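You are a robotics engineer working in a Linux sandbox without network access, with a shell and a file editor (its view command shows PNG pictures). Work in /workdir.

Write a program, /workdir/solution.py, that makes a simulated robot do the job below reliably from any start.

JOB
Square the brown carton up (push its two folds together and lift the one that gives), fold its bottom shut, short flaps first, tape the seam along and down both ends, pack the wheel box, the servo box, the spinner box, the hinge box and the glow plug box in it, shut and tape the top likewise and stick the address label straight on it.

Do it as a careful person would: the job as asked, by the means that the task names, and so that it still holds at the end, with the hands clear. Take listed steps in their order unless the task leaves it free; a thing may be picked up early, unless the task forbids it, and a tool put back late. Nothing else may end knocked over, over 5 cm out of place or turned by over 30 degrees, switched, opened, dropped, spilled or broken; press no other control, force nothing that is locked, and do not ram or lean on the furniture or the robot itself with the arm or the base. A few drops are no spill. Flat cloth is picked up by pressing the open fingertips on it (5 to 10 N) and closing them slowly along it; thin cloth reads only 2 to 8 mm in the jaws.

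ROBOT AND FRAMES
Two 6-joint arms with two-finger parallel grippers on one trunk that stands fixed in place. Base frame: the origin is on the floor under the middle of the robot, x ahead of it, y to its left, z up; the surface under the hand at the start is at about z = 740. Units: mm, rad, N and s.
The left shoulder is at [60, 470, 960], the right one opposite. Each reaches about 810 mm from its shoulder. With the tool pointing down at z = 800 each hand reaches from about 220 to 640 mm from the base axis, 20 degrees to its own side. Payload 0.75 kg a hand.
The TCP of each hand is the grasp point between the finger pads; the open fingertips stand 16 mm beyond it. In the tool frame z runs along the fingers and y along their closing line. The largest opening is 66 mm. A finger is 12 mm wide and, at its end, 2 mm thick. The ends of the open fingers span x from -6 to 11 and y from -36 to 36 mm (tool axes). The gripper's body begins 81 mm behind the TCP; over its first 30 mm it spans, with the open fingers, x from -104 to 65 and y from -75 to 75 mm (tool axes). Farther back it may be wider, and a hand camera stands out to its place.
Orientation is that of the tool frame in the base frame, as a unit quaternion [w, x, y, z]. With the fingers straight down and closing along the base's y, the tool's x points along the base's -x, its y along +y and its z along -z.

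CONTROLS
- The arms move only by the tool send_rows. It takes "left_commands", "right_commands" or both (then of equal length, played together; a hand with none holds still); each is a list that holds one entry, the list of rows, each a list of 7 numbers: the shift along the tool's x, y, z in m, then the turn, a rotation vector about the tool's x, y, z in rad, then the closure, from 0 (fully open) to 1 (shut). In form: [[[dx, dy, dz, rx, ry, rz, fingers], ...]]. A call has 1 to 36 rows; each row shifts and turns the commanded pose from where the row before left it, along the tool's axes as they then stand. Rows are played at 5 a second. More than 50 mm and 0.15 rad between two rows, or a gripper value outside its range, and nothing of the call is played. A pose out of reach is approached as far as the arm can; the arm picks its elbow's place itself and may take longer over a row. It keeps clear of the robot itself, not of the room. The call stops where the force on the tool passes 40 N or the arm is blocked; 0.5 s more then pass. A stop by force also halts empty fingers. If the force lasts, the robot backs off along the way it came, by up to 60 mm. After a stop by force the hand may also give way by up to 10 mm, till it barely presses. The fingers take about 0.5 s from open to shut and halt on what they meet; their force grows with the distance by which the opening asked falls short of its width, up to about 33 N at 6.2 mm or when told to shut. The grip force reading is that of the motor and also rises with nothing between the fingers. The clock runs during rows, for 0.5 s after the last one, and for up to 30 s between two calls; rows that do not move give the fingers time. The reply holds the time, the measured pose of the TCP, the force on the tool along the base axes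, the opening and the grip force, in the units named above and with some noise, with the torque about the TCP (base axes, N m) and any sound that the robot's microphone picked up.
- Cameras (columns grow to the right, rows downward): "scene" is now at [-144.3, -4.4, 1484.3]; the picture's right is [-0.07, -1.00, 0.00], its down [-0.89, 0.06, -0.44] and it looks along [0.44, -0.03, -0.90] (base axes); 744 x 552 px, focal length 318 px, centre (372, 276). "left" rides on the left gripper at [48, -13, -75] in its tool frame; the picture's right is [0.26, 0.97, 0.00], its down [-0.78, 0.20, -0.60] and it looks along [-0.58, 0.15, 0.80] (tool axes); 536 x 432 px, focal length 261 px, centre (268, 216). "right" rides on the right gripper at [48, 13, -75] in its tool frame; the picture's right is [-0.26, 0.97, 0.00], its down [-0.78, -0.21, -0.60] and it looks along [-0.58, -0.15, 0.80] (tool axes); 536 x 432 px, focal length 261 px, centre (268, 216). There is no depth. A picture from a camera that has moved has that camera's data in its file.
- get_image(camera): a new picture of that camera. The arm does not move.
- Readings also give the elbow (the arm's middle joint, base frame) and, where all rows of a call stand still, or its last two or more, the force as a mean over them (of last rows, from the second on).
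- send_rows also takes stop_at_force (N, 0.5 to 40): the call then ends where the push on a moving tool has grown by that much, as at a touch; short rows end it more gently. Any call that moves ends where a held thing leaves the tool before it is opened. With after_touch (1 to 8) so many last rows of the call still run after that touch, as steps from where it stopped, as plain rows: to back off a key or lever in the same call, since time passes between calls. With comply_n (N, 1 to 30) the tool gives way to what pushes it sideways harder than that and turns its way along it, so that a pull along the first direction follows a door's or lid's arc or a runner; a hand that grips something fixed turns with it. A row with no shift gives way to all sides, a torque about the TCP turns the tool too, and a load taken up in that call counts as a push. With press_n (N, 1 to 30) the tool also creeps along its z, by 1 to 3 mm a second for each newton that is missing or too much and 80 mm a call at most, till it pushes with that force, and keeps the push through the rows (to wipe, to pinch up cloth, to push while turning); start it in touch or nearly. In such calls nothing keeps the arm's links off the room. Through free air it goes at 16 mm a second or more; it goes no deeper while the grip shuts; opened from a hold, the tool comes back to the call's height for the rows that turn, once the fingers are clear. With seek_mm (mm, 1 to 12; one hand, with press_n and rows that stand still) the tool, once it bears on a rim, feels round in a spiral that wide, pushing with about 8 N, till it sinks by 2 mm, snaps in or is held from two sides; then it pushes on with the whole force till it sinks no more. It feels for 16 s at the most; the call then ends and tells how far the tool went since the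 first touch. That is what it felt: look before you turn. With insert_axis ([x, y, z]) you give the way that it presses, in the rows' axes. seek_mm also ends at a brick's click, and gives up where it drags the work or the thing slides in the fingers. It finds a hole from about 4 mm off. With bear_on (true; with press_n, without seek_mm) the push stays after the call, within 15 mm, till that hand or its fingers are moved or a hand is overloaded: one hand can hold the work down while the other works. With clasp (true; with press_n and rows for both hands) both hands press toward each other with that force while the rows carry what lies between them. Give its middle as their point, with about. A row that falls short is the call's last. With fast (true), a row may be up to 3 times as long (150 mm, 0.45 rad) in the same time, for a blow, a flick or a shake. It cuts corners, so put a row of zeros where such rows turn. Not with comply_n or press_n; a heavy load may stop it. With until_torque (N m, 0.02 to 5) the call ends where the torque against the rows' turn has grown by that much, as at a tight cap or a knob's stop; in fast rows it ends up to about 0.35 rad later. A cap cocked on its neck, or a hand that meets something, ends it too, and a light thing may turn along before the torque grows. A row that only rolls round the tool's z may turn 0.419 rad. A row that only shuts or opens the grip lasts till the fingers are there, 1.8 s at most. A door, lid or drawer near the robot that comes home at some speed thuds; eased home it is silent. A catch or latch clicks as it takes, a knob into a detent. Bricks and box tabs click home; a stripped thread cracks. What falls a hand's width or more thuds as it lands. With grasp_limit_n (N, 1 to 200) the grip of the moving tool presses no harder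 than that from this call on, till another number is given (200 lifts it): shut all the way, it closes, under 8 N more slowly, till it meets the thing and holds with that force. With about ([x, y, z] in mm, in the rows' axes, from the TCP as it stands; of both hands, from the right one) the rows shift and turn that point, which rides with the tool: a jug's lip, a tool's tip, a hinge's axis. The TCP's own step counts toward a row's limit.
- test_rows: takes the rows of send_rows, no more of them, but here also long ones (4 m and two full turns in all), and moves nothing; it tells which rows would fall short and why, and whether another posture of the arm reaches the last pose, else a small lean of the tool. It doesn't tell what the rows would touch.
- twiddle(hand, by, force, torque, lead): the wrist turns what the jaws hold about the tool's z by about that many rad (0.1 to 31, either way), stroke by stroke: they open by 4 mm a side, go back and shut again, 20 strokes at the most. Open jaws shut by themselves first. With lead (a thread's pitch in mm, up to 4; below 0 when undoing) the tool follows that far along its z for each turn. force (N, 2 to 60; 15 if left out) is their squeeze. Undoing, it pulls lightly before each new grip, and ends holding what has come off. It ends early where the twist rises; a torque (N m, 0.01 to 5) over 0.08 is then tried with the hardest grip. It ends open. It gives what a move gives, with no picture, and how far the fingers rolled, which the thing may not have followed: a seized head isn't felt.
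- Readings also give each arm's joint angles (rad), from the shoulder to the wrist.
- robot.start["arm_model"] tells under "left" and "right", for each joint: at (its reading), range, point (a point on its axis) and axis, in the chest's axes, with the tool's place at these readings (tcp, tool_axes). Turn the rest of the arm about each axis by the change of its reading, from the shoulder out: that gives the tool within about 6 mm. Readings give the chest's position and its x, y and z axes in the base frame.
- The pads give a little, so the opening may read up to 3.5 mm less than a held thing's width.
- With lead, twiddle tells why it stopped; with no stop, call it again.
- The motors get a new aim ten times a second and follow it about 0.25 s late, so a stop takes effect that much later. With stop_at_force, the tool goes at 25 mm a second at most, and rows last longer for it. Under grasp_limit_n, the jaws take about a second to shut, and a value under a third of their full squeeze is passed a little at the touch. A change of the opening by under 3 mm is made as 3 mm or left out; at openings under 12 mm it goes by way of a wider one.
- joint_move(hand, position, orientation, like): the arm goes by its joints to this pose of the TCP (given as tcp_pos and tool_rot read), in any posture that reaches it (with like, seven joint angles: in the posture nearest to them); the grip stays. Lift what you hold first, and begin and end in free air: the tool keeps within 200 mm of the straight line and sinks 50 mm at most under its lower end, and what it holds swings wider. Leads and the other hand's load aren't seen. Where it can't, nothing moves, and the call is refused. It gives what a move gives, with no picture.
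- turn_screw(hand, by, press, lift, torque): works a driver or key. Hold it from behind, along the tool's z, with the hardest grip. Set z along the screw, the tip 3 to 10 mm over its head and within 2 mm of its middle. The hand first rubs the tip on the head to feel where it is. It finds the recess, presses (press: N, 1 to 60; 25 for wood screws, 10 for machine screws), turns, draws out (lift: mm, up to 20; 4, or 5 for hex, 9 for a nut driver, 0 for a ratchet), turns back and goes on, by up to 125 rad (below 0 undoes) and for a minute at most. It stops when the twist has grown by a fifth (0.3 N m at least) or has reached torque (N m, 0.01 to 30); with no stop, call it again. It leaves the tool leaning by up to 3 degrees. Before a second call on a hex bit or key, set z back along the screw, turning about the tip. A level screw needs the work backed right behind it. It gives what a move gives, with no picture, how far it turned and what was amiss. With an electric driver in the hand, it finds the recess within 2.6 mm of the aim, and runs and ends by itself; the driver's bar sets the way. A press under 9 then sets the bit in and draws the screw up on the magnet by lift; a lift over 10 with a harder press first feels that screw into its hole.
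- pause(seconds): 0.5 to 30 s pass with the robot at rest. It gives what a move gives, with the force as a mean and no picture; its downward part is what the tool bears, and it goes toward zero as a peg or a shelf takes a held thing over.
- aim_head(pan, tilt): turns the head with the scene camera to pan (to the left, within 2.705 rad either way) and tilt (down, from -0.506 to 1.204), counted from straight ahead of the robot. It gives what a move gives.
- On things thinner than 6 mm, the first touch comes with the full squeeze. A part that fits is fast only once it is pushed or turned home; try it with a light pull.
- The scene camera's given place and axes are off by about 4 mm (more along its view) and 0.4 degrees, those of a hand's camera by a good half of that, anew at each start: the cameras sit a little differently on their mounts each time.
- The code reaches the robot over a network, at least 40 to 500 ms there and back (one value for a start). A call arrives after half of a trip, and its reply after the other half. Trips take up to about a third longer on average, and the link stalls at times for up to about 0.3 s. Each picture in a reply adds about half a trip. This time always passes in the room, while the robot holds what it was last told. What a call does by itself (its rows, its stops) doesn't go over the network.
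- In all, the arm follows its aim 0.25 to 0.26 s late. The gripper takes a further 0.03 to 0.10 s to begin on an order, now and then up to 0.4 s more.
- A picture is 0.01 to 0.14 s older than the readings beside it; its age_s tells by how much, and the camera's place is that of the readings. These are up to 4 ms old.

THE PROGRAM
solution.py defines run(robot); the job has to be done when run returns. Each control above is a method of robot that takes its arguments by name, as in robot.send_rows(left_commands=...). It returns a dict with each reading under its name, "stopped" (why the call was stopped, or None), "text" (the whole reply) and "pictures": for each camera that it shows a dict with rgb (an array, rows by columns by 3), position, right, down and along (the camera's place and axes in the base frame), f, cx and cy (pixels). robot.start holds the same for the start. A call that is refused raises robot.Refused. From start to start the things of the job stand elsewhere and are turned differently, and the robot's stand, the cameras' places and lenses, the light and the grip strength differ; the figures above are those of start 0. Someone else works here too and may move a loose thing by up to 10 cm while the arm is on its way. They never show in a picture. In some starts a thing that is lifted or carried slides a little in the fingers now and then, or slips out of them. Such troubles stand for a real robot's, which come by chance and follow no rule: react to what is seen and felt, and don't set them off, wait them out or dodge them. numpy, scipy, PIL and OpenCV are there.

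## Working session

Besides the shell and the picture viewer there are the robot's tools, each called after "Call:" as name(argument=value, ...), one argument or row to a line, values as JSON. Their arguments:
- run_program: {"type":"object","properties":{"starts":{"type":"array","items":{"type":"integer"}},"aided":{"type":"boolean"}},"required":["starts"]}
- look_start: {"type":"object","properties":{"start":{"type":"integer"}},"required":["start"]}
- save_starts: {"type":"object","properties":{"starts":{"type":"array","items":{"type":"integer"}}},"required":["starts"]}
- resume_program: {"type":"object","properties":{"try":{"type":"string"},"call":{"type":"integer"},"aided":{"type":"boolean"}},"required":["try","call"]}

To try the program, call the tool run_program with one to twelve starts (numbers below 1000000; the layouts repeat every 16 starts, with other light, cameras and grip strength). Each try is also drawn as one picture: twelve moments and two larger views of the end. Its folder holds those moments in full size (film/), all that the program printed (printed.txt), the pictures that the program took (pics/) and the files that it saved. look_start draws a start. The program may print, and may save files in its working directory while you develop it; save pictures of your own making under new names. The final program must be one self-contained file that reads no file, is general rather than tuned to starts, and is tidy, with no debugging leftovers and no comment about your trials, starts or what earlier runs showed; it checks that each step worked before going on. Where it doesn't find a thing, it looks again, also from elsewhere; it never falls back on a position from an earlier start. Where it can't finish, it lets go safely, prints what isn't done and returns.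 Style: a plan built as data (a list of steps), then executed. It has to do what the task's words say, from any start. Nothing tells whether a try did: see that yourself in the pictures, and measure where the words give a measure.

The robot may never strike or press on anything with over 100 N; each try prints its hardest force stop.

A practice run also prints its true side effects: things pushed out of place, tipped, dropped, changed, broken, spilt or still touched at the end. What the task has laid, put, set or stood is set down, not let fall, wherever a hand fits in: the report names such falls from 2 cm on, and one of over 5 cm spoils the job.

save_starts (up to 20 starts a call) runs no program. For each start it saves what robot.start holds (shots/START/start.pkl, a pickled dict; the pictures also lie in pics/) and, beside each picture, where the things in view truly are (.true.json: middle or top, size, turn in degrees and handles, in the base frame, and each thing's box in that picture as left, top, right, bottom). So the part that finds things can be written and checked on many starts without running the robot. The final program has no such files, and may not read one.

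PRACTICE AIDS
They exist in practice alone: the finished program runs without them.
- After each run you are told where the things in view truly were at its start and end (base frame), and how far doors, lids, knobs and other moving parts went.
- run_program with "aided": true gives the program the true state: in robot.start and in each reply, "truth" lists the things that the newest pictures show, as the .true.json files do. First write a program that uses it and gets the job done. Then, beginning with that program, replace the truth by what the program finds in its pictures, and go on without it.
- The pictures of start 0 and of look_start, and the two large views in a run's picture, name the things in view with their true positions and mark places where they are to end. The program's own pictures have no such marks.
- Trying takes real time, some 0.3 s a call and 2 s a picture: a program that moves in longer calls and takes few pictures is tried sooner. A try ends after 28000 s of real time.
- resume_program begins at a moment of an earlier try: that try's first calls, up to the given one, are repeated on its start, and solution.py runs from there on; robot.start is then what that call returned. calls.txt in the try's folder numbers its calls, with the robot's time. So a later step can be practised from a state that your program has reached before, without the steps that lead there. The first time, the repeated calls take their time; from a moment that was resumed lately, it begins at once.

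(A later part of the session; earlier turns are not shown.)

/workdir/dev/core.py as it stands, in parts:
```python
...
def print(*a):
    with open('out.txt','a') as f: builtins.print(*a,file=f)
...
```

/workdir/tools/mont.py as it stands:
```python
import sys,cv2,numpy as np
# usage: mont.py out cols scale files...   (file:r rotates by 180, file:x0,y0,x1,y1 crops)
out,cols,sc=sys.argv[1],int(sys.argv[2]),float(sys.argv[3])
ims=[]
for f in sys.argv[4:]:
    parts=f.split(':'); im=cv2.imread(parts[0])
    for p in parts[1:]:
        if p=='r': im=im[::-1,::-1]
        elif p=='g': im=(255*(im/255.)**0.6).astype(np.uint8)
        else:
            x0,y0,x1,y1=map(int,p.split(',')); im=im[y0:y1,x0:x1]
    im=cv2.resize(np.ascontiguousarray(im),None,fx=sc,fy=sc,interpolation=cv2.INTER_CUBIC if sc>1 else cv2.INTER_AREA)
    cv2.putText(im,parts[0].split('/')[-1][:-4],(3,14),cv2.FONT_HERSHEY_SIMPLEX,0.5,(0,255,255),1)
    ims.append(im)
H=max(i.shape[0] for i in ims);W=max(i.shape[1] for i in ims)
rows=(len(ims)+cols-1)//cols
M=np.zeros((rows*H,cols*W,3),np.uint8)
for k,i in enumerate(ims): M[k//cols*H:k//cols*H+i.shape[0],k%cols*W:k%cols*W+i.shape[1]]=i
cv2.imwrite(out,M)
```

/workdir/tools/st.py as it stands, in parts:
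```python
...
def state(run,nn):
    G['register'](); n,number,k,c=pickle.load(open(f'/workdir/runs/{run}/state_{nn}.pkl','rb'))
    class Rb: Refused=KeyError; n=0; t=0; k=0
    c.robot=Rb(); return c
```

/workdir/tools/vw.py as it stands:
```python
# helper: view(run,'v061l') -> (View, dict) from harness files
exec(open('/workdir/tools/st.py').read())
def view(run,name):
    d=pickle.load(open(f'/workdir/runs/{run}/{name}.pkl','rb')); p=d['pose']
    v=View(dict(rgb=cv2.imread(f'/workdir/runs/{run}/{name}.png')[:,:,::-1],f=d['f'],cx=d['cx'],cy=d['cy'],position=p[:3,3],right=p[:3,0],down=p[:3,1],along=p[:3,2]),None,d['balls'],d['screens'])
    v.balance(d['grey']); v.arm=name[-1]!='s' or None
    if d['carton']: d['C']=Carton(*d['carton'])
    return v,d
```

```bash
cd /workdir && M=1 L=1 W=220 tools/brief 74 38 16 17 | head -80; cat tools/brief; cat src/30_finders.py
```

```text
== 16 pack the hinge box (call 213, 469s, cpu 32)
 way carrying_aside l {quarter: 0, pitch: 40, skew: 18, roll: -14, spot: array([524., 209., 2]), name: hinge box} cost 13.2 slack 0.07 q5 0.62 q3 0.79 {}
 m 214 472s l[628 163 834] e[-1.1 0.3 -3.1] 0.7 F[1 0 2] w55.9
 look v058l 215 
 m 216 474s l[645 138 800] e[-1.6 2.2 -3.8] 0.5 F[-9 4 3] w60.0
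 m 217 475s l[645 138 800] e[-0.3 -1.9 -1] 0.2 F[-9 4 3] w60.0
 m 218 476s l[645 138 800] e[-1.3 -1.8 -2.5] 0.4 F[13 -5 -5] w60.0
 m 219 478s l[660 116 770] e[-0.6 -1.7 -1] 0.2 F[-13 6 2] w60.0
 m 220 480s l[660 116 770] e[-0.6 -1.8 -0.9] 0.2 F[1 -1 4] w40.0
 m 221 481s l[660 116 820] e[-0.9 -0.9 -3.3] 0.5 F[4 -1 -5] w40.0
 TEXT 222 [stopped in row 7 (left hand): the held thing left the tool; the commanded pose is now the measured one]
 TROUBLE a move was cut short: stopped in row 7 (left hand): the held thing left the tool; the commanded pose is now the measured one
 m 222 483s l[524 215 768] e[-1.5 -1.6 40.6] 0.6 F[0 0 0] w0.0
 m 225 486s l[522 215 808] e[0.5 0.1 0.6] 0.2 F[-3 0 1] w19.9 r[329 -419 1088] e[0.2 0.3 0.2] 0.2 F[2 1 1] w19.9
 m 226 490s l[520 252 1020] e[0.7 1.6 -0.7] 0.5 F[0 0 -3] w19.9
 m 227 491s r[327 -420 1148] e[-0.5 -0.1 0.9] 0.4 F[-5 -1 -6] w19.9
 m 228 495s l[373 40 962] e[0.3 -0.7 -2] 0.5 F[-7 9 -4] w66.0
 look v059l 229 
 look v060s 230 bbf=90 btf=-42 bw=92 ftf=-39 ltf=0 lw=87 rtf=0 rw=87 ton[456.0, 23.0, 792.0] -114.0 90 ide[386.0, 54.0, 748.0] -114.0 None
 CHECK FAILED pack the hinge box
 m 231 497s r[330 -420 1080] e[-0.5 0 3.9] 0.6 F[6 1 3] w19.9
 way grasp_of_a_box l {quarter: 0, name: hinge box} cost 9.3 slack 0.69 q5 0.22 q3 2.36 {glow plug box: 5}
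 m 232 503s l[372 440 844] e[0.2 -1.9 2.5] 0.5 F[6 -1 -2] w55.9
 look v061l 233 
 look v062s 234 bbf=90 btf=-42 bw=92 fbf=90 lbf=90 ltf=0 lw=87 rtf=0 ton[456.0, 23.0, 792.0] -114.0 90 ide[386.0, 54.0, 748.0] -114.0 None
 way grasp_of_a_box l {quarter: 0, name: hinge box} cost 1.2 slack 0.78 q5 0.70 q3 2.07 {}
 m 235 506s l[409 463 844] e[2.1 -0.8 0] 0.5 F[-6 -1 0] w55.9
 look v063l 236 
 look v064s 237 bbf=90 btf=-42 bw=92 fbf=90 lbf=90 ltf=0 lw=87 rtf=0 ton[456.0, 23.0, 792.0] -114.0 90 ide[386.0, 54.0, 748.0] -114.0 None
 way grasp_of_a_box l {quarter: 0, name: hinge box} cost 8.3 slack 0.67 q5 0.20 q3 2.38 {glow plug box: 7}
 m 238 510s l[365 428 844] e[1.9 0.1 1.3] 0.1 F[6 0 -2] w55.9
 look v065l 239 
 look v066s 240 bbf=90 btf=-42 bw=92 fbf=90 lbf=90 ltf=0 lw=87 rtf=0 ton[456.0, 23.0, 792.0] -114.0 90 ide[386.0, 54.0, 748.0] -114.0 None
 TROUBLE the hinge box keeps turning up elsewhere
 m 241 517s l[373 40 962] e[1.7 -1.3 -2.1] 0.3 F[-7 10 -3] w66.0
 look v067l 242 
 look v068s 243 bbf=90 btf=-42 bw=92 ftf=-39 ltf=0 lw=87 rtf=0 rw=87 ton[456.0, 23.0, 792.0] -114.0 90 ide[386.0, 54.0, 748.0] -114.0 None
 CHECK FAILED pack the hinge box
 way grasp_of_a_box l {quarter: 0, name: hinge box} cost 5.8 slack 0.58 q5 0.25 q3 2.49 {}
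 m 244 523s l[333 454 844] e[1.8 -0.3 1.1] 0.6 F[6 -1 -3] w55.9
 look v069l 245 
 look v070s 246 bbf=90 btf=-42 bw=92 fbf=90 lbf=90 ltf=0 lw=87 rtf=0 ton[456.0, 23.0, 792.0] -114.0 90 ide[386.0, 54.0, 748.0] -114.0 None
 way grasp_of_a_box l {quarter: 2, name: hinge box} cost 2.4 slack 0.32 q5 0.90 q3 1.98 {}
 m 247 528s l[381 467 844] e[1.8 0.7 0.3] 0.7 F[-6 -1 1] w55.9
 look v071l 248 
 look v072s 249 bbf=90 btf=-42 bw=92 fbf=90 lbf=90 ltf=0 lw=87 rtf=0 ton[456.0, 23.0, 792.0] -114.0 90 ide[386.0, 54.0, 748.0] -114.0 None
 way grasp_of_a_box l {quarter: 0, name: hinge box} cost 16.5 slack 0.50 q5 0.12 q3 2.55 {glow plug box: -5}
 m 250 533s l[317 428 844] e[1.9 -0.3 0.6] 0.4 F[6 -1 -1] w55.9
 look v073l 251 
 look v074s 252 bbf=90 btf=-42 bw=92 fbf=90 lbf=90 ltf=0 lw=87 rtf=0 ton[456.0, 23.0, 792.0] -114.0 90 ide[386.0, 54.0, 748.0] -114.0 None
 TROUBLE the hinge box keeps turning up elsewhere
 m 253 540s l[373 40 962] e[-0.9 -0.5 -3.9] 0.3 F[-7 10 -2] w66.0
 look v075l 254 
 look v076s 255 bbf=90 btf=-42 bw=92 ftf=-39 ltf=0 lw=87 rtf=0 rw=87 ton[456.0, 23.0, 792.0] -114.0 90 ide[386.0, 54.0, 748.0] -114.0 None
 CHECK FAILED pack the hinge box
GAVE UP pack the hinge box the hinge box keeps turning up elsewhere
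 m 256 547s l[330 420 1080] e[-0.3 -0.6 3] 0.6 F[6 -2 1] w66.0
#!/bin/bash
# brief RUN START [from-step [to-step]] : log without moves (M=1 keeps them, L=1 keeps looks)
f=/workdir/runs/$(printf %03d $((10#$1)))_start$2/out.txt; a=${3:-0}; b=${4:-99}
awk -v a=$a -v b=$b -v M=$M -v L=$L 'BEGIN{s=a} /^== /{s=$2} s>=a&&s<=b{ if(/^    m /&&M=="")next; if(/^    look/&&L=="")next; if(/^   way/&&M=="")next; print}' $f | sed 's/  */ /g; s/\[ /[/g; s/ \]/]/g; s/'"'"'//g; s/\. / /g; s/\.\]/]/g' | cut -c1-${W:-210}
# ---------------------------------------------------------------- the boxes, the tape gun and the label

BOXES = {'hinge box': (vec(58, 40, 20), 45), 'glow plug box': (vec(56, 36, 22), 3), 'wheel box': (vec(92, 50, 26), 138),
         'servo box': (vec(62, 45, 30), 223), 'spinner box': (vec(56, 42, 40), 20)}  # size and hue

# The gun's frame lies in its handle: x toward the roller, y toward the roll, z up as it lies on the bench.
ROLL_MIDDLE, ROLLER, NOSE, HELD_AT = vec(131, 27.3, 0), vec(237, -32, 0), vec(245, -34, -29), vec(50, 0, 0)
RIM = np.array([heading(a) for a in np.arange(32) * PI / 16])
TAPE = np.array([np.vstack([rim - 25 * Z, rim + 23 * Z])  # on the roll, and from there round the roller
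                 for rim in (ROLL_MIDDLE + 53.3 * RIM, np.vstack([ROLLER + 11 * RIM[1:], (178, 53, 0)]))])
HANDLE = np.array([[(x, s * y, k * z) for x in (-56, 70) for s in (1, -1) for k in (1, -1)
                    for y, z in ((10.5, 11.4), (6.5, 16.4))]])
GUN_HEIGHT = 29.0

# The label's frame lies in its middle, x toward its printed header.
LABEL_HALF, FEEDER_HEIGHT = vec(57, 38, 0), 74.0
LABEL_WHITE = cuboid((-57, -38, 0), (42.5, 38, 0))[None]
FEEDER = cuboid((-24, -58, -FEEDER_HEIGHT), (84, 58, -1.5))[None]


def densest(view, image, region, height, blur):
    """Where in a region (frame, half sizes) an image is fullest at some height over the bench, and how full."""
    frame, half = region
    xs, ys = (np.arange(-h, h + 1, 3) for h in half)
    points = apply(frame, grid(xs, ys)).reshape(len(xs), len(ys), 3) * (1, 1, 0) + (BENCH + height) * Z
    plan = cv2.GaussianBlur(view.at(points, image) * view.sees(points), (0, 0), blur / 3)
    return points.reshape(-1, 3)[plan.argmax()], plan.max()


def filled(view, image, middle, radius):
    """The convex patch that the image's marks span within some distance of a point, and its middle at that height."""
    patch = np.zeros(image.shape, np.uint8)
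    size = view.focal * radius / ((middle - view.eye) @ view.pose[:3, 2])
    cv2.circle(patch, view.project(middle).astype(int).tolist(), int(size), 1, -1)
    _, parts, stats, _ = cv2.connectedComponentsWithStats(patch * (image > 0.5))
    areas = stats[1:, cv2.CC_STAT_AREA]
    patch[:] = 0
    if len(areas):
        large = np.isin(parts, 1 + np.flatnonzero(areas > 0.1 * areas.max()))
        cv2.fillConvexPoly(patch, cv2.convexHull(cv2.findNonZero(np.uint8(large))), 1)
        middle = view.onto(np.argwhere(patch).mean(0)[::-1] + 0.5, middle[2])
    return cv2.GaussianBlur(np.float32(patch), (0, 0), 0.7), middle


def find_box(view, name, region, mat):
    """A box's frame on the bench and its size as it lies (length, width, height), or None."""
    size, hue = BOXES[name]
    image = view.tint(hue, 8, 0.28, 0.42) if hue < 90 else view.tint(hue, 20, 0.18, 0.3)
    if hue > 200:
        on_mat = (view.covered_by(apply(mat, MAT * 1.04), 4) > 0) & (image > 0.5)
        if on_mat.any():
            image[on_mat & (view.saturation < 1.45 * min(np.median(view.saturation[on_mat]), 0.45))] = 0
    middle, fullness = densest(view, image, region, size[2] * 0.7, 14)
    if fullness < 0.12:
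        return None
    middle = filled(view, image, middle, 0.8 * norm(size))[1]
    image, middle = filled(view, image, middle, 0.5 * norm(size) + 18)
    results = []
    for order, handicap in (((0, 1, 2), 0), ((0, 2, 1), 0.15), ((1, 2, 0), 0.15)):
        lie = size[list(order)]
        shape = cuboid(lie * (-0.5, -0.5, 0), lie * (0.5, 0.5, 1))[None]
        rough, _ = search(view, image, shape, on_bench(*middle[:2], 0), 21, rad(np.arange(0, 180, 10)), 3)
        plan, support = fit([(view, image)], lambda p: apply(on_bench(*p), shape), plan_of(rough), (10, 10, 0.2), (6, 3))
        results.append((support - handicap, on_bench(*plan), lie))
        if results[0][0] > 0.75:
            break
    support, frame, lie = max(results, key=lambda result: result[0])
    return (frame, lie) if support > 0.45 else None


def lies_inside(view, name, carton):
    """Whether a box shows in the open carton. Those that are near the card's hue have a stronger colour than it."""
    size, hue = BOXES[name]
    floor = apply(carton.base, grid(range(-100, 101, 5), range(-65, 66, 5), 10))
    card = np.median(view.at(floor, view.saturation)[view.at(floor, cardlike(view)) > 0.5])
    image = view.tint(hue, 8, 1.25 * card, 1.45 * card) if hue < 90 else view.tint(hue, 20, 0.18, 0.3)
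    return densest(view, image * (view.light > 0.25), (carton.base, (96, 62)), size[2] + 5, 14)[1] > 0.15


def gun_sights(view):
    return [(view, edges_in(view.tint(31, 9, 0.5, 0.75))), (view, edges_in(view.tint(217, 18, 0.15, 0.4)))]


def find_gun(view, region):
    """The frame of the tape gun as it lies on the bench, or None."""
    hub, fullness = densest(view, view.tint(217, 18, 0.45, 0.65), region, 52, 24)
    if fullness < 0.4:
        return None
    blue, yaws = view.tint(217, 18, 0.2, 0.4), rad(np.arange(-180, 180, 3))
    frames = [tool_at(hub - 23 * Z, rot_z(yaw), ROLL_MIDDLE) for yaw in yaws]
    spine = np.array([apply(frame, grid(range(-40, 61, 5), [0], 14)) for frame in frames])
    rough = plan_of(frames[np.argmax((view.at(spine, blue) * view.sees(spine)).sum(1))])

    def model(plan):
        frame = shifted(on_bench(*plan), GUN_HEIGHT * Z)
        return [(view.pose, apply(frame, TAPE[:1])), (view.pose, apply(frame, HANDLE))]

    plan, counts = adjust(gun_sights(view), model, rough, vec(20, 20, 0.1), (16, 8, 4, 3) if view.arm else (5, 3, 2))
    if (counts[:, 0] < np.maximum(0.35 * counts[:, 1], 12)).any():
        return None
    return shifted(on_bench(*plan), GUN_HEIGHT * Z)


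def find_held_gun(view, frame):
    """The frame of the tape gun in the hand, given where it would be had it not slid or twisted, or None."""
    def placed(values):
        return frame @ pose(HELD_AT + values[:3], rot_y(values[3])) @ pose(-HELD_AT)

    def model(values):
        return [(view.pose, apply(placed(values), part)) for part in (TAPE, HANDLE)]

    fits = (adjust(gun_sights(view), model, vec(0, 0, 0, twist), vec(1.5, 3, 8, 0.1), (8, 4, 3))
            for twist in rad([0, -9, 9, -18, 18]))
    values, counts = max(fits, key=lambda found: found[1][:, 0].sum())
    return placed(values) if counts[0, 0] > max(0.3 * counts[0, 1], 40) else None


def whitish(view):
    return np.float32(ramp(view.light, 1.05, 1.55) * ramp(view.saturation, 0.3, 0.2))


def find_label(view, region):
    """The frame of the label as it lies on its feeder, or None."""
    dark, white = np.float32(ramp(view.light, 0.9, 0.6)), whitish(view)
    size = int(view.focal * 16 / norm(region[0][:3, 3] - view.eye)) // 2 * 2 + 1
    white = cv2.morphologyEx(white, cv2.MORPH_CLOSE, np.ones((size, size), np.uint8))
    middle, fullness = densest(view, white, region, FEEDER_HEIGHT, 24)
    if fullness < 0.5:
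        return None
    rough, _ = search(view, white, LABEL_WHITE, pose(middle), 36, rad(np.arange(-36, 37, 4)), 3)

    def model(plan):
        frame = shifted(on_bench(*plan), FEEDER_HEIGHT * Z)
        return [(view.pose, apply(frame, LABEL_WHITE)), (view.pose, apply(frame, FEEDER))]

    sights = [(view, edges_in(white)), (view, edges_in(dark))]
    plan, counts = adjust(sights, model, plan_of(rough), vec(10, 10, 0.1), (8, 4, 3) if view.arm else (4, 2))
    return shifted(on_bench(*plan), FEEDER_HEIGHT * Z) if counts[0, 0] > max(0.6 * counts[0, 1], 20) else None
```

```bash
cd /workdir && python3 tools/mont.py v/a.png 2 1 runs/074_start38/v060s.png runs/074_start38/v058l.png:r runs/074_start38/v059l.png:r runs/074_start38/v061l.png:r; cat tools/st.py tools/gunv.py; cat src/20_sight.py | head -130
```

```text
# helper: from st import *; c=state('064_start15','05')  -> cell with dry Body (no robot)
import sys,os
_a=sys.argv; sys.argv=['dry']; exec(open('/workdir/tools/dry.py').read().split("if __name__=='__main__'")[0]); sys.argv=_a
def state(run,nn):
    G['register'](); n,number,k,c=pickle.load(open(f'/workdir/runs/{run}/state_{nn}.pkl','rb'))
    class Rb: Refused=KeyError; n=0; t=0; k=0
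    c.robot=Rb(); return c
exec(open('/workdir/tools/vw.py').read())
import json,glob
def true_gun(g,F):
    h,c=vec(*g['handles'][0]),vec(*g['centre']); d=unit(c-h); Yc=F[:3,1]; z=unit(Yc-d*(d@Yc)); y=np.cross(z,d); a=np.arctan2(18.5,95.5)
    gx,gy=np.cos(a)*d-np.sin(a)*y,np.sin(a)*d+np.cos(a)*y
    return pose((c-95.5*gx-18.5*gy+h)/2,np.column_stack([gx,gy,z]))
def draw(v,shapes,S,col=(0,255,0),im=None):
    if im is None: im=cv2.resize(v.rgb.astype('u1')[:,:,::-1],None,fx=S,fy=S,interpolation=cv2.INTER_CUBIC)
    for sh in shapes:
        for p in v.project(sh): cv2.polylines(im,[cv2.convexHull(np.int32(p*S))],True,col,1)
    return im
def raw(path,c,arm):
    j=json.load(open(path+'.json')); j['rgb']=cv2.imread(path+'.png')[:,:,::-1]
    v=View(j,arm)
    if not arm: v.pose=v.placed(c.head_errors)
    return v.balance(c.greys[arm.side if arm else 'scene'])
# ---------------------------------------------------------------- pictures

class View:
    """A picture, where its camera truly was, and what stood in its way: balls (centres, radii) and boxes."""

    def __init__(self, picture, arm=None, balls=(np.zeros((0, 3)), np.zeros(0)), screens=(STAND,)):
        self.rgb = np.asarray(picture['rgb'], np.float32)
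        self.focal, self.middle = picture['f'], vec(picture['cx'], picture['cy'])
        axes = Rotation.from_matrix(np.column_stack([picture['right'], picture['down'], picture['along']]))
        self.pose = self.told = pose(picture['position'], axes.as_matrix())
        self.arm, self.balls, self.screens = arm, balls, screens
        self.doubtful = np.zeros(self.rgb.shape[:2], np.float32)
        if arm:
            self.joints = arm.joints.copy()
            self.residue = inverse(arm.ideal(arm.joints)) @ arm.read_pose
            self.mount = inverse(arm.read_pose) @ self.told
            self.pose = self.placed(arm.errors)

    def placed(self, errors):
        """The camera's pose under a guess at its errors (those of its arm, if it rides on one)."""
        if not self.arm:
            return self.told @ pose(errors[:3], rot(errors[3:]))
        mount = pose(self.mount[:3, 3] + errors[12:15], rot(errors[15:18]) @ self.mount[:3, :3])
        return self.arm.true(self.joints, errors) @ self.residue @ mount

    @property
    def eye(self):
        return self.pose[:3, 3]

    def project(self, points, camera=None):
        local = apply(inverse(self.pose if camera is None else camera), points)
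        return local[..., :2] / np.maximum(local[..., 2:], 1) * self.focal + self.middle

    def onto(self, pixel, height):
        """The point at some height that shows in a pixel."""
        ray = self.pose[:3, :3] @ np.r_[(pixel - self.middle) / self.focal, 1]
        return self.eye + ray * (height - self.eye[2]) / ray[2]

    def sees(self, points, margin=4):
        """Which points lie inside the picture and are not hidden."""
        pixels = self.project(points)
        inside = ((pixels > margin) & (pixels < vec(*self.rgb.shape[1::-1]) - margin)).all(-1)
        centres, radii = self.balls[0] - self.eye, self.balls[1]
        far = norm(points - self.eye, axis=-1, keepdims=True)
        depth = (points - self.eye) / far @ centres.T
        square = (centres ** 2).sum(1)
        blocked = (depth > 0) & (depth < far) & (square - depth ** 2 < radii ** 2) & (square > 2 * radii ** 2)
        return inside & ~blocked.any(-1) & ~self.screened(points) & (self.sample(pixels, self.doubtful) < 0.5)

    def screened(self, points):
        hidden = np.zeros(points.shape[:-1], bool)
        for frame, half in self.screens:
            eye = apply(inverse(frame), self.eye)
            rays = apply(inverse(frame), points) - eye + 1e-9
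            low, high = (-half - 3 - eye) / rays, (half + 3 - eye) / rays
            enter, leave = np.minimum(low, high).max(-1), np.maximum(low, high).min(-1)
            hidden |= (enter < leave) & (enter > 0) & (enter < 1)
        return hidden

    def sample(self, pixels, image):
        """The image's values at an array of pixel places; zero outside it."""
        places = np.float32(np.clip(pixels - 0.5, -9, 9999)).reshape(1, -1, 2)
        parts = [cv2.remap(image, places[:, i:i + 30000], None, cv2.INTER_LINEAR)[0]
                 for i in range(0, places.shape[1], 30000)]
        return np.concatenate(parts or [image[0, :0]]).reshape(pixels.shape[:-1] + image.shape[2:])

    def at(self, points, image):
        return self.sample(self.project(points), image)

    def covered_by(self, solids, margin=0):
        """1 for the pixels on which convex solids fall, or within some pixels of them."""
        mask = np.zeros(self.rgb.shape[:2], np.uint8)
        for pixels in np.clip(self.project(solids), -5000, 5000):
            cv2.fillConvexPoly(mask, cv2.convexHull(np.int32(pixels)), 1)
        return cv2.dilate(mask, np.ones((2 * margin + 1,) * 2, np.uint8))

    def profiles(self, pixels, normals, offsets, image):
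        """The image along short lines through the pixels, smoothed a little across them."""
        lines = pixels[:, None] + normals[:, None] * offsets[..., None]
        return sum(self.sample(lines + k * normals[:, None, ::-1] * (1, -1), image) for k in (-1, 0, 1)) / 3

    def balance(self, grey):
        """Works out colour measures, given the colour that the bare bench has in this camera."""
        red, green, blue = np.moveaxis(cv2.GaussianBlur(self.rgb, (0, 0), 0.6) / np.float32(grey), 2, 0)
        self.light = (red + green + blue) / 3
        a, b = red - (green + blue) / 2, 0.866 * (green - blue)
        self.hue, self.saturation = deg(np.arctan2(b, a)), np.hypot(a, b) / (self.light + 0.08)
        self.redness = cv2.blur(red - green, (3, 3)) / (cv2.blur(red + green, (3, 3)) + 0.01)
        return self

    def tint(self, hue, spread, low, high):
        """0 to 1 for each pixel: how far its saturation goes from low to high, if it is near a hue (degrees)."""
        off = np.abs(wrap(self.hue - hue, 360))
        return np.float32(ramp(self.saturation, low, high) * ramp(off, 1.3 * spread, 0.7 * spread))


def ramp(values, low, high):
    return np.clip((values - low) / (high - low), 0, 1)


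def peaks(scores, offsets):
    """For each row of scores, the offset of its peak and the score there (zero if the peak is at an end)."""
    rows, best = np.arange(len(scores)), scores.argmax(1)
    k = np.clip(best, 1, len(offsets) - 2)
    a, b, c = (scores[rows, k + d] for d in (-1, 0, 1))
    share = np.clip(0.5 * (a - c) / np.minimum(a - 2 * b + c, -1e-6), -1, 1)
    return offsets[k] + share * (offsets[1] - offsets[0]), np.where(best == k, b, 0)


def grid(xs, ys, z=0):
    return np.array([(x, y, z) for x in xs for y in ys], float)


def on_bench(x, y, yaw):
    return pose((x, y, BENCH), rot_z(yaw))


def plan_of(frame):
    return vec(*frame[:2, 3], yaw_of(frame[:3, 0]))


# ---------------------------------------------------------------- fitting shapes to pictures
# A shape is an array of convex solids, each given by its corners.

SIGNS = np.array([(x, y, z) for x in (-1, 1) for y in (-1, 1) for z in (-1, 1)], float)


def cuboid(low, high):
    return (vec(*high) + low + SIGNS * (vec(*high) - low)) / 2
```

View /workdir/v/a.png

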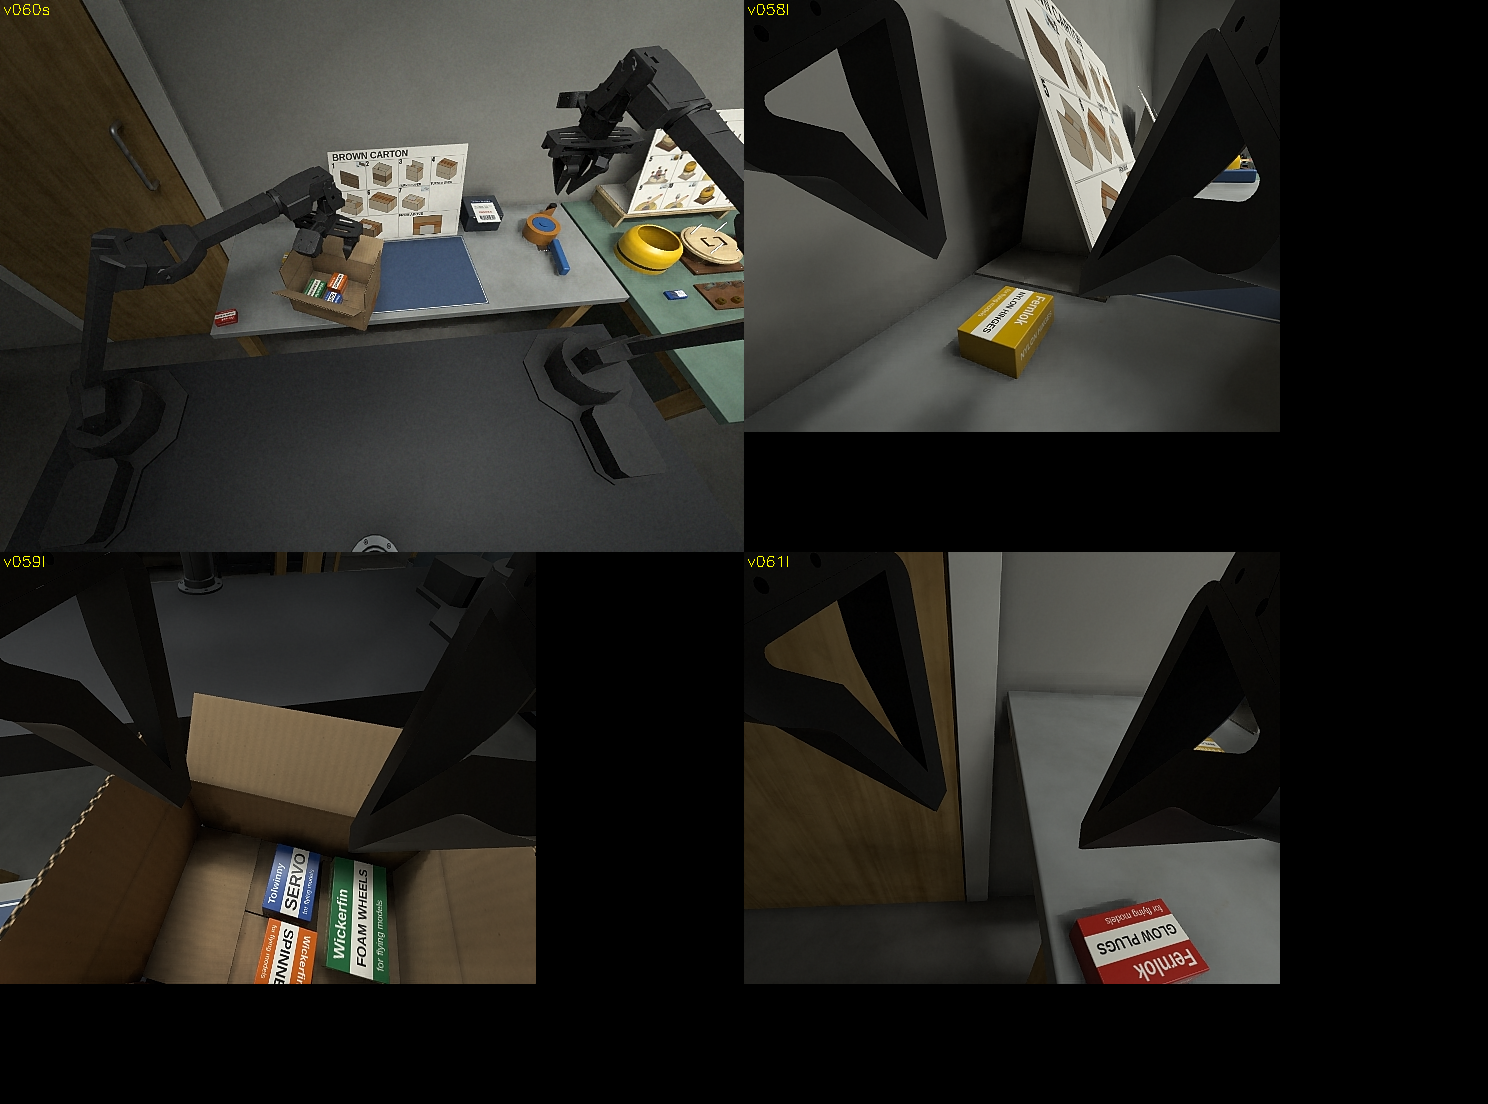

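```bash
cd /workdir && cat tools/vw.py; cat > /tmp/d1.py <<'EOF'
exec(open('/workdir/tools/st.py').read()); exec(open('/workdir/tools/gunv.py').read())
c=state('074_start38','16')
def stats(v,x0,x1,y0,y1,flip=False):
    H,W=v.light.shape
    if flip: x0,x1,y0,y1=W-x1,W-x0,H-y1,H-y0
    return [np.percentile(a[y0:y1,x0:x1],[10,50,90]).round(2) for a in (v.hue,v.saturation,v.light)]
v=view('074_start38','v060s'); print('door s',stats(v,120,200,200,280))
v=view('074_start38','v061l'); print('door l',stats(v,30,180,230,330,True))
v=view('074_start38','v058l'); print('box l',stats(v,265,290,305,325,True),stats(v,220,260,345,360,True))
EOF
python3 /tmp/d1.py; ls runs/074_start38/*.pkl | head -50 | xargs -n1 basename | tr '\n' ' '
```

```text
# helper: view(run,'v061l') -> (View, dict) from harness files
exec(open('/workdir/tools/st.py').read())
def view(run,name):
    d=pickle.load(open(f'/workdir/runs/{run}/{name}.pkl','rb')); p=d['pose']
    v=View(dict(rgb=cv2.imread(f'/workdir/runs/{run}/{name}.png')[:,:,::-1],f=d['f'],cx=d['cx'],cy=d['cy'],position=p[:3,3],right=p[:3,0],down=p[:3,1],along=p[:3,2]),None,d['balls'],d['screens'])
    v.balance(d['grey']); v.arm=name[-1]!='s' or None
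    if d['carton']: d['C']=Carton(*d['carton'])
    return v,d
state_01.pkl state_02.pkl state_03.pkl state_04.pkl state_05.pkl state_06.pkl state_07.pkl state_08.pkl state_09.pkl state_10.pkl state_11.pkl state_12.pkl state_13.pkl state_14.pkl state_15.pkl state_16.pkl v001s.pkl v017s.pkl v018s.pkl v019s.pkl v020s.pkl v021l.pkl v022l.pkl v023l.pkl v024s.pkl v025s.pkl v026s.pkl v027s.pkl v028s.pkl v029s.pkl v030s.pkl v031s.pkl v032s.pkl v033s.pkl v034s.pkl v035s.pkl v036s.pkl v037r.pkl v038s.pkl v039s.pkl v040s.pkl v041s.pkl v042s.pkl v043r.pkl v044s.pkl v045s.pkl v046s.pkl v047s.pkl v048l.pkl v049s.pkl Traceback (most recent call last):
  File "/tmp/d1.py", line 7, in <module>
    v=view('074_start38','v060s'); print('door s',stats(v,120,200,200,280))
                                                  ~~~~~^^^^^^^^^^^^^^^^^^^
  File "/tmp/d1.py", line 4, in stats
    H,W=v.light.shape
        ^^^^^^^
AttributeError: 'tuple' object has no attribute 'light'
```

```bash
cd /workdir && sed -i "s/v=view(\([^)]*\));/v=view(\1)[0];/" /tmp/d1.py && python3 /tmp/d1.py; for s in 40 43 46 32; do echo "--- $s"; M=1 L=1 W=170 tools/brief 74 $s 2 2 | grep -B9 -A6 'TROUBLE' | head -40; done
```

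```text
door s [array([-98.6,  35.1,  82.4]), array([0. , 0. , 0.6]), array([0.2, 0.3, 0.4])]
door l [array([35.3, 36.5, 37.7]), array([0.5, 0.5, 0.6]), array([0.2, 0.3, 0.3])]
box l [array([31.5, 43.4, 46.6]), array([0.1, 0.5, 1.3]), array([0.8, 1. , 1.6])] [array([41.3, 42.2, 42.9]), array([0.8, 0.8, 0.9]), array([0.2, 0.3, 0.3])]
--- 40
--- 43
== 2 make room for the carton (call 34, 44s, cpu 8)
 way push_on_the_folds l {facing: 1, skew: 0, offset: -18} cost 4.1 slack 0.44 q5 0.52 q3 1.52 {}
 way push_on_the_folds r {facing: 1, skew: 0, offset: -18} cost 2.7 slack 0.39 q5 0.73 q3 2.07 {}
 way carrying_aside l {quarter: 0, pitch: 17, skew: 0, roll: 0, spot: array([359., 243., 2]), name: servo box} cost 2.1 slack 0.77 q5 0.37 q3 2.06 {}
 m 35 52s l[299 166 848] e[0.4 -0 1.8] 0.1 F[2 -1 3] w61.0
 look v022l 36 
 m 37 53s l[302 154 805] e[0.6 -0.3 0.9] 0.3 F[-4 5 2] w65.0
 m 38 55s l[304 142 767] e[0.9 -0.8 0] 0.4 F[-3 4 3] w65.0
 m 39 57s l[304 142 767] e[2 -2.6 -0.2] 0.4 F[-3 3 1] w0.0
 TROUBLE the fingers have missed the servo box
 m 42 63s l[299 166 848] e[1.7 -1.7 0.3] 0.5 F[4 -5 -3] w61.0 r[330 -420 1080] e[0.1 0 0.7] 0.3 F[-1 0 2] w66.0
 m 43 66s l[330 420 1080] e[-0.2 0.1 1] 0.6 F[0 -1 -5] w61.0
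 look v023s 44 bbf=0 bw=178 rbf=0 rtf=0 rw=2 ton[420.0, -10.0, 742.0] -90.0 0 ide[375.0, -10.0, 818.0] -90.0 None
 way push_on_the_folds l {facing: 1, skew: 0, offset: -18} cost 4.1 slack 0.44 q5 0.52 q3 1.52 {}
 way push_on_the_folds r {facing: 1, skew: 0, offset: -18} cost 2.7 slack 0.39 q5 0.73 q3 2.07 {}
 CHECK FAILED make room for the carton
--- 46
--- 32
 way carrying_aside l {quarter: 0, pitch: 17, skew: 0, roll: 14, spot: array([330., 361., 1]), name: wheel box} cost 5.7 slack 0.31 q5 0.82 q3 0.87 {glow plug box: 6}
 m 55 85s l[424 138 850] e[3.3 1 -0.9] 0.3 F[-10 8 0] w66.0
 look v024l 56 
 look v025s 57 bw=178 ftf=0 lbf=0 ltf=0 lw=2 rtf=0 rw=2 ton[302.0, -146.0, 742.0] -88.0 0 ide[258.0, -148.0, 818.0] -88.0 None
 m 58 87s l[409 146 808] e[1.7 0.9 -2.4] 0.6 F[11 -8 -4] w66.0
 m 59 88s l[409 146 808] e[0 0.4 0.2] 0.4 F[9 -8 -2] w66.0
 m 60 90s l[396 153 771] e[-0.3 -1.1 2.4] 0.3 F[1 0 2] w66.0
 m 61 91s l[396 153 771] e[-0.5 -1 1.2] 0.3 F[8 -6 10] w49.7
 TEXT 62 [stopped in row 3 (left hand): the held thing left the tool; the commanded pose is now the measured one]
 TROUBLE a move was cut short: stopped in row 3 (left hand): the held thing left the tool; the commanded pose is now the measured one
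 m 62 93s l[396 153 821] e[-1.2 -2.5 2.5] 0.3 F[1 0 0] w0.0
 m 65 96s l[396 151 823] e[-0.3 -0.7 -0.2] 0.1 F[0 0 0] w20.0 r[332 -421 1086] e[0.2 0.3 0.6] 0.2 F[0 0 -2] w66.0
 m 66 98s l[415 141 940] e[-1.4 -1.4 -2] 0.4 F[0 0 -3] w20.0
 m 67 100s r[330 -422 1146] e[-1.4 0.8 1.3] 0.3 F[-5 -2 -6] w66.0
 m 68 105s l[330 420 1080] e[-0.5 -0.8 2.4] 0.4 F[6 -2 3] w20.0 r[330 -420 1080] e[-3.6 0.1 3.2] 0.5 F[6 2 2] w66.0
 look v026s 69 bbf=0 btf=0 bw=178 rbf=0 rtf=0 rw=2 ton[302.0, -146.0, 742.0] -88.0 0 ide[258.0, -148.0, 818.0] -88.0 None
```

```bash
cd /workdir && M=1 L=1 W=150 tools/brief 74 40 2 2 | head -60; M=1 L=1 W=150 tools/brief 74 40 14 14 | head -40; cat tools/over; cat dev/harness.py 2>/dev/null | head -90 || ls dev tools
```

```text
== 2 make room for the carton (call 34, 44s, cpu 7)
 way push_on_the_folds l {facing: 1, skew: 0, offset: 0} cost 4.1 slack 0.31 q5 0.44 q3 2.01 {}
 way push_on_the_folds r {facing: 1, skew: 0, offset: 0} cost 3.4 slack 0.64 q5 0.57 q3 2.08 {}
 way carrying_aside l {quarter: 0, pitch: 17, skew: 0, roll: 14, spot: array([486., 363., 3]), name: servo box} cost 3.5 slack 0.75 q5 0.35 q3 1.98 {}
 m 35 65s l[338 275 849] e[1.9 2.4 1.2] 0.2 F[1 1 2] w61.0
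 look v022l 36 
 m 37 67s l[340 258 807] e[-0.2 0.9 -0.3] 0.2 F[-4 2 2] w65.0
 m 38 68s l[342 243 770] e[1.6 -0.3 0.6] 0.2 F[-5 3 3] w65.0
 m 39 70s l[342 243 770] e[2.5 -2.2 1.1] 0.4 F[-4 2 4] w46.7
 m 40 71s l[342 243 820] e[1.8 -0.4 -0.7] 0.4 F[-2 0 -5] w45.8
 m 41 75s l[483 364 772] e[8.5 -0.2 15.1] 2.0 F[-5 2 20] w44.1
 m 42 77s l[483 364 772] e[2.6 0.7 1.8] 0.4 F[0 0 8] w56.0
 m 43 78s l[464 370 839] e[2.5 0.7 -0.9] 0.3 F[6 -1 -3] w56.0
 way carrying_aside l {quarter: 0, pitch: 17, skew: 0, roll: 0, spot: array([486., 275., 3]), name: wheel box} cost 1.3 slack 0.60 q5 0.42 q3 1.73 {se
 m 44 80s l[474 250 844] e[0.9 3.4 -1.2] 0.4 F[-6 3 0] w65.9
 look v023l 45 
 m 46 81s l[483 243 801] e[0.8 0.2 -0.2] 0.3 F[-6 4 2] w65.9
 m 47 83s l[493 236 763] e[0.6 -0.4 -0.1] 0.3 F[-6 4 3] w65.9
 m 48 85s l[493 236 763] e[1.8 -1.7 0.2] 0.3 F[-2 2 2] w47.9
 m 49 86s l[493 236 813] e[0.8 -0 -2.5] 0.4 F[-1 1 -4] w47.9
 m 50 88s l[493 272 763] e[0.1 -0.2 -0.4] 0.3 F[0 1 4] w47.9
 m 51 90s l[493 272 763] e[0.1 -0.1 -1.6] 0.2 F[1 0 2] w56.8
 m 52 91s l[474 281 830] e[2.5 -0.1 -0.4] 0.4 F[6 -4 -3] w56.8
 way nudge_of_the_flat_carton r {facing: 1, tilt: -12, turn: 0, offset: -45, travel: 100} cost 3.0 slack 0.53 q5 0.81 q3 1.59 {}
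 m 53 97s r[384 -245 827] e[1.1 -0.1 0.9] 0.4 F[1 1 3] w0.0
 look v024s 54 bbf=0 btf=0 bw=178 ftf=0 ltf=0 rbf=0 rtf=0 rw=2 ide[312.0, 13.0, 818.0] -74.0 None
 m 55 99s r[384 -245 761] e[1.1 0.9 -0.7] 0.2 F[1 1 2] w0.0
 m 56 100s r[384 -245 761] e[-0.3 1.3 -1.5] 0.2 F[3 4 -4] w0.0
 m 57 102s r[384 -245 761] e[-0.1 0.3 -0.6] 0.1 F[4 2 -5] w0.0
 m 58 105s r[355 -148 827] e[0.8 -0.1 -0.8] 0.5 F[1 2 -3] w0.0
 m 59 111s l[330 420 1080] e[-0.1 0.2 4.1] 0.7 F[1 0 -3] w56.8 r[330 -420 1080] e[-0.2 -1.8 1.6] 0.6 F[6 2 3] w0.0
 look v025s 60 lbf=0 ltf=0 lw=2 ide[324.0, 115.0, 818.0] -83.0 None
 carton lying [376 49] az 7 corner 2 [-0 -0 0 0] sup 1.00
 look v026s 61 lbf=0 ltf=0 lw=2 ide[324.0, 115.0, 818.0] -83.0 None
 way push_on_the_folds l {facing: 1, skew: 0, offset: -18} cost 4.5 slack 0.32 q5 0.37 q3 2.06 {}
 way push_on_the_folds r {facing: 1, skew: -15, offset: -18} cost 4.4 slack 0.62 q5 0.49 q3 2.03 {}
== 14 pack the servo box (call 192, 477s, cpu 40)
 way grasp_of_a_box l {quarter: 0, name: servo box} cost 1.9 slack 0.69 q5 0.39 q3 1.89 {}
 m 193 483s l[484 383 848] e[-1.5 -1.8 -0.8] 0.2 F[7 -1 -2] w60.8
 look v055l 194 
 way grasp_of_a_box l {quarter: 0, name: servo box} cost 0.3 slack 0.71 q5 0.37 q3 1.92 {}
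 m 195 485s l[471 365 848] e[-0.6 -0.5 0.9] 0.2 F[7 -2 -2] w60.8
 look v056l 196 
 look v057s 197 bbf=90 btf=-44 bw=91 fbf=90 lbf=90 ltf=0 lw=89 ton[433.0, -12.0, 792.0] -114.0 90 ide[363.0, 20.0, 748.0] -114.0 None
 way grasp_of_a_box l {quarter: 0, name: servo box} cost 0.4 slack 0.69 q5 0.39 q3 1.89 {}
 m 198 487s l[482 382 848] e[-1.6 -1.5 -0] 0.1 F[-7 2 0] w60.8
 look v058l 199 
 look v059s 200 bbf=90 btf=-44 bw=91 lbf=90 ltf=0 lw=89 ton[433.0, -12.0, 792.0] -114.0 90 ide[363.0, 20.0, 748.0] -114.0 None
 m 201 489s l[495 378 805] e[-0.4 -1.5 0.5] 0.4 F[-6 1 3] w64.8
 m 202 490s l[495 378 805] e[1.2 -2.3 0.6] 0.4 F[2 0 4] w64.8
 m 203 491s l[495 378 805] e[0.4 -1.7 -0.2] 0.3 F[3 -3 6] w65.2
 m 204 493s l[506 374 767] e[3.5 -0.9 8] 0.9 F[-10 2 15] w64.8
 m 205 495s l[506 374 767] e[6.3 -1.8 8.1] 1.7 F[-3 1 10] w29.4
 TROUBLE the fingers have missed the servo box
 m 208 502s l[482 382 848] e[1.3 -0.4 0.4] 0.4 F[6 -1 -3] w61.4 r[330 -420 1080] e[-0.3 -0.7 0.3] 0.1 F[-1 0 -1] w0.0
 m 209 508s l[350 27 962] e[1 0.9 -2] 0.3 F[-7 10 -4] w65.9
 look v060l 210 
 look v061s 211 bbf=90 btf=-44 bw=91 ftf=-39 ltf=0 lw=89 rtf=0 rw=89 ton[433.0, -12.0, 792.0] -114.0 90 ide[363.0, 20.0, 748.0] -114.0 None
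 CHECK FAILED pack the servo box
 way grasp_of_a_box l {quarter: 0, name: servo box} cost 1.9 slack 0.71 q5 0.44 q3 1.86 {}
 m 212 515s l[489 379 863] e[1.5 -0.9 -0.7] 0.3 F[7 -2 -2] w46.0
 look v062l 213 
 m 214 517s l[501 377 820] e[-0.7 -0 -0.7] 0.2 F[-7 1 2] w50.0
 m 215 518s l[512 373 782] e[0.4 0.1 -0.7] 0.5 F[-6 1 3] w50.0
 m 216 520s l[512 373 782] e[2.1 -0.4 -0.5] 0.4 F[-5 1 1] w29.1
 m 217 522s l[512 373 902] e[1.4 1.2 -2.3] 0.3 F[0 0 -4] w29.1
 look v063s 218 btf=-44 ftf=-39 lbf=90 ltf=0 lw=89 rtf=0 ton[433.0, -12.0, 792.0] -114.0 90 ide[363.0, 20.0, 748.0] -114.0 None
 carton upright [364 21] az 66 corner 92 [-45 -1 -49 1] sup 0.99
 way lowering_into_the_carton l {name: servo box, lie: array([62., 30., 45])} cost 1.9 slack 0.27 q5 1.46 q3 0.87 {}
 m 219 528s l[350 28 962] e[2.5 0.8 -2] 0.4 F[-8 10 -5] w29.1
 look v064s 220 bbf=90 btf=-44 bw=91 ftf=-39 ltf=0 lw=89 rtf=0 rw=89 ton[433.0, -12.0, 792.0] -114.0 90 ide[363.0, 20.0, 748.0] -114.0 None
 m 221 531s l[335 37 787] e[-1.1 0.8 -3] 0.4 F[-1 2 6] w28.9
 m 222 533s l[335 37 787] e[-0.9 0.4 -3.7] 0.4 F[2 -2 1] w37.8
 m 223 535s l[350 28 962] e[0.7 1.5 -2.4] 0.4 F[7 -10 1] w37.8
#!/bin/bash
# over RUN : failure overview
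for d in /workdir/runs/$(printf %03d $1)_start*; do echo "## $(basename $d)"; awk '/^==/{h=$2" "$3" "$4" "$5; next} /TROUBLE|CHECK FAILED|GAVE UP|Traceback|Error|^END|   gun |   held|   on |   tape/{print "  ["h"]" $0}' $d/out.txt | sed 's/array//g; s/  */ /g' | grep -v "${V:-XXXX}" | cut -c1-${W:-170}; done

# ================= development harness =================
import pickle, builtins, base64, traceback, zlib, time, sys, types
np.set_printoptions(precision=1, suppress=True, linewidth=200)
def log(*a):
    with open('out.txt','a') as f: builtins.print(*a,file=f)
def register():
    m=sys.modules.setdefault('sol',types.ModuleType('sol'))
    for k,v in list(globals().items()):
        if isinstance(v,type) and v.__module__ in('<run_path>','__main__','sol'): v.__module__='sol'; setattr(m,k,v)
class Spy:
    def __init__(s,robot): s.r=robot; s.start=robot.start; s.Refused=robot.Refused; s.n=0; s.truth={}; s.k=0; s.t=0; s.step=''; s.last=robot.start
    def __getattr__(s,name):
        f=getattr(s.r,name)
        def g(**kw):
            r=f(**kw)
            if name!='test_rows': s.n+=1
            if 't' in r: s.t=r['t']; s.last=r
            if name=='get_image': s.truth={t['name']:t for t in r.get('truth',[])}; s.pic=r['pictures'][kw['camera']]
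            extra=[l for l in r['text'].split('\n') if not l.startswith(('t:','left_','right_','left joints','right joints','chest','head','stops so','taken'))]
            if extra and name!='test_rows': log('     TEXT',s.n,[e[:200] for e in extra])
            return r
        return g
VERB=[1]
_play=Body.play
def _p(self,tracks,widths=None):
    goals={a:a.true(t[-1]) for a,t in tracks.items()}
    try: _play(self,tracks,widths)
    finally:
      if VERB[0]: log(f'    m {self.robot.n:3d} {self.robot.t:4.0f}s',*[f"{a.side[0]}{g[:3,3].round().astype(int)} e{a.at[:3,3]-g[:3,3]} {deg(gap(a.at,g)[1]):.1f} F{vec(*self.robot.last[a.side+'_ft_force']).round().astype(int)} w{a.width} g{self.robot.last[a.side+'_grasp_force']:.0f}" for a,g in goals.items()])
Body.play=_p
_choose=Body.choose
def _c(self,action,**details):
    ways=_choose(self,action,**details); width,obstacles,make=action.width,self.obstacles(*action.touched),action.make
    for a,w in ways.items():
        g=self.gaps(a,w.track,width,obstacles,ways[self.other(a)].track if len(ways)>1 else [self.other(a).aim])
        log('   way',make.__name__,a.side[0],{k:(plan_of(v).round() if np.ndim(v)==2 else v) for k,v in w.option.items()},'cost %.1f'%w.cost,'slack %.2f q5 %.2f q3 %.2f'%(a.slack(w.track),np.abs(w.track[:,4]).min(),w.track[:,2].min()),{k:round(v) for k,v in g.items() if v<12 and k!='bench'})
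    return ways
Body.choose=_c
def truth_line(T):
    s=' '.join(''.join(w[0] for w in n.split()[2:])+'='+str(int(t['now'])) for n,t in sorted(T.items()) if 'now' in t and 'brown' in n)
    for n in('brown carton','brown carton inside'):
        if n in T: s+=f" {n[-3:]}{T[n].get('centre') or T[n].get('top')} {T[n]['yaw']} {T[n].get('tilt')}"
    return s
_look=Cell.look
def _l(self,arm=None):
    v=_look(self,arm); r=self.robot; r.k+=1; p=r.pic; cam=arm.side if arm else 'scene'
    if hasattr(r,'r') and r.step!='survey the bench' or not arm:
        f=f'v{r.k:03d}{cam[0]}'; cv2.imwrite(f+'.png',p['rgb'][:,:,::-1],[cv2.IMWRITE_PNG_COMPRESSION,1])
        pickle.dump(dict(pose=v.pose,f=p['f'],cx=p['cx'],cy=p['cy'],balls=v.balls,screens=v.screens,grey=self.greys.get(cam),truth=r.truth,step=r.step,call=r.n,mat=self.mat,at=[a.at for a in self.arms],grasp=[a.grasp for a in self.arms],
            carton=self.carton and (self.carton.stance,self.carton.plan,self.carton.corner,self.carton.flaps)),open(f+'.pkl','wb'))
        log('    look',f,r.n,truth_line(r.truth) if not arm else '')
    return v
Cell.look=_l
_see=Cell.see_carton
def _s(self,*o):
    c=_see(self,*o); log('   carton',c.stance,c.plan[:2].round(),'az %.0f corner %.0f'%(deg(c.plan[2]),deg(c.corner)),deg(c.flaps).round(),'sup %.2f'%c.support); return c
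Cell.see_carton=_s
_init=Trouble.__init__
def _t(self,*a): log('  TROUBLE',*a); _init(self,*a)
Trouble.__init__=_t
def save(cell,name,number=0):
    r=cell.robot; cell.robot=None; register()
    d=cell.doubtful; cell.doubtful=None if d is None else d.astype('u1')
    pickle.dump((r.n,number,r.k,cell),open(f'state_{name}.pkl','wb')); cell.robot=r; cell.doubtful=d
def begin(robot):
    if not STATE: return Cell(robot),0
    register(); S=robot.start; states=[pickle.loads(zlib.decompress(base64.b64decode(e[1]))) for e in STATE]
    def off(i):
        if 'right_tcp_pos' in S: return sum(norm(a.read_pose[:3,3]-S[a.side+'_tcp_pos']) for a in states[i][3].arms)
        return sum(abs(STATE[i][0].get(c,0)-p['f']) for c,p in (S.get('pictures') or {}).items())
    robot.n,number,robot.k,cell=states[min(range(len(states)),key=off)]; cell.robot=robot
    if cell.doubtful is not None: cell.doubtful=np.float32(cell.doubtful)
    for k,v in dict(trail=[],attempt=0,label_on_top=None,gun_place=cell.gun).items(): cell.__dict__.setdefault(k,v)
    for a in cell.arms:
        if not hasattr(a,'grasp'): a.hold(None)
        a.__dict__.setdefault('force',np.zeros(3))
    return cell,number
def steps(cell,first,last=99):
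    for number,step in list(enumerate(PLAN))[first:last]:
        r=cell.robot; r.step=step.name; log(f'== {number} {step.name} (call {r.n}, {r.t:.0f}s, cpu {time.process_time():.0f})')
        def check(*a,step=step):
            ok=step.check(*a)
            if not ok: log('  CHECK FAILED',step.name)
            return ok
        amiss=carry_out(cell,step._replace(check=check))
        if amiss: log('GAVE UP',step.name,amiss); let_go(cell)
        if amiss and step.needed: return False
        save(cell,f'{number+1:02d}',number+1)
    log('END',cell.robot.n,'%.0fs'%cell.robot.t); return True
```

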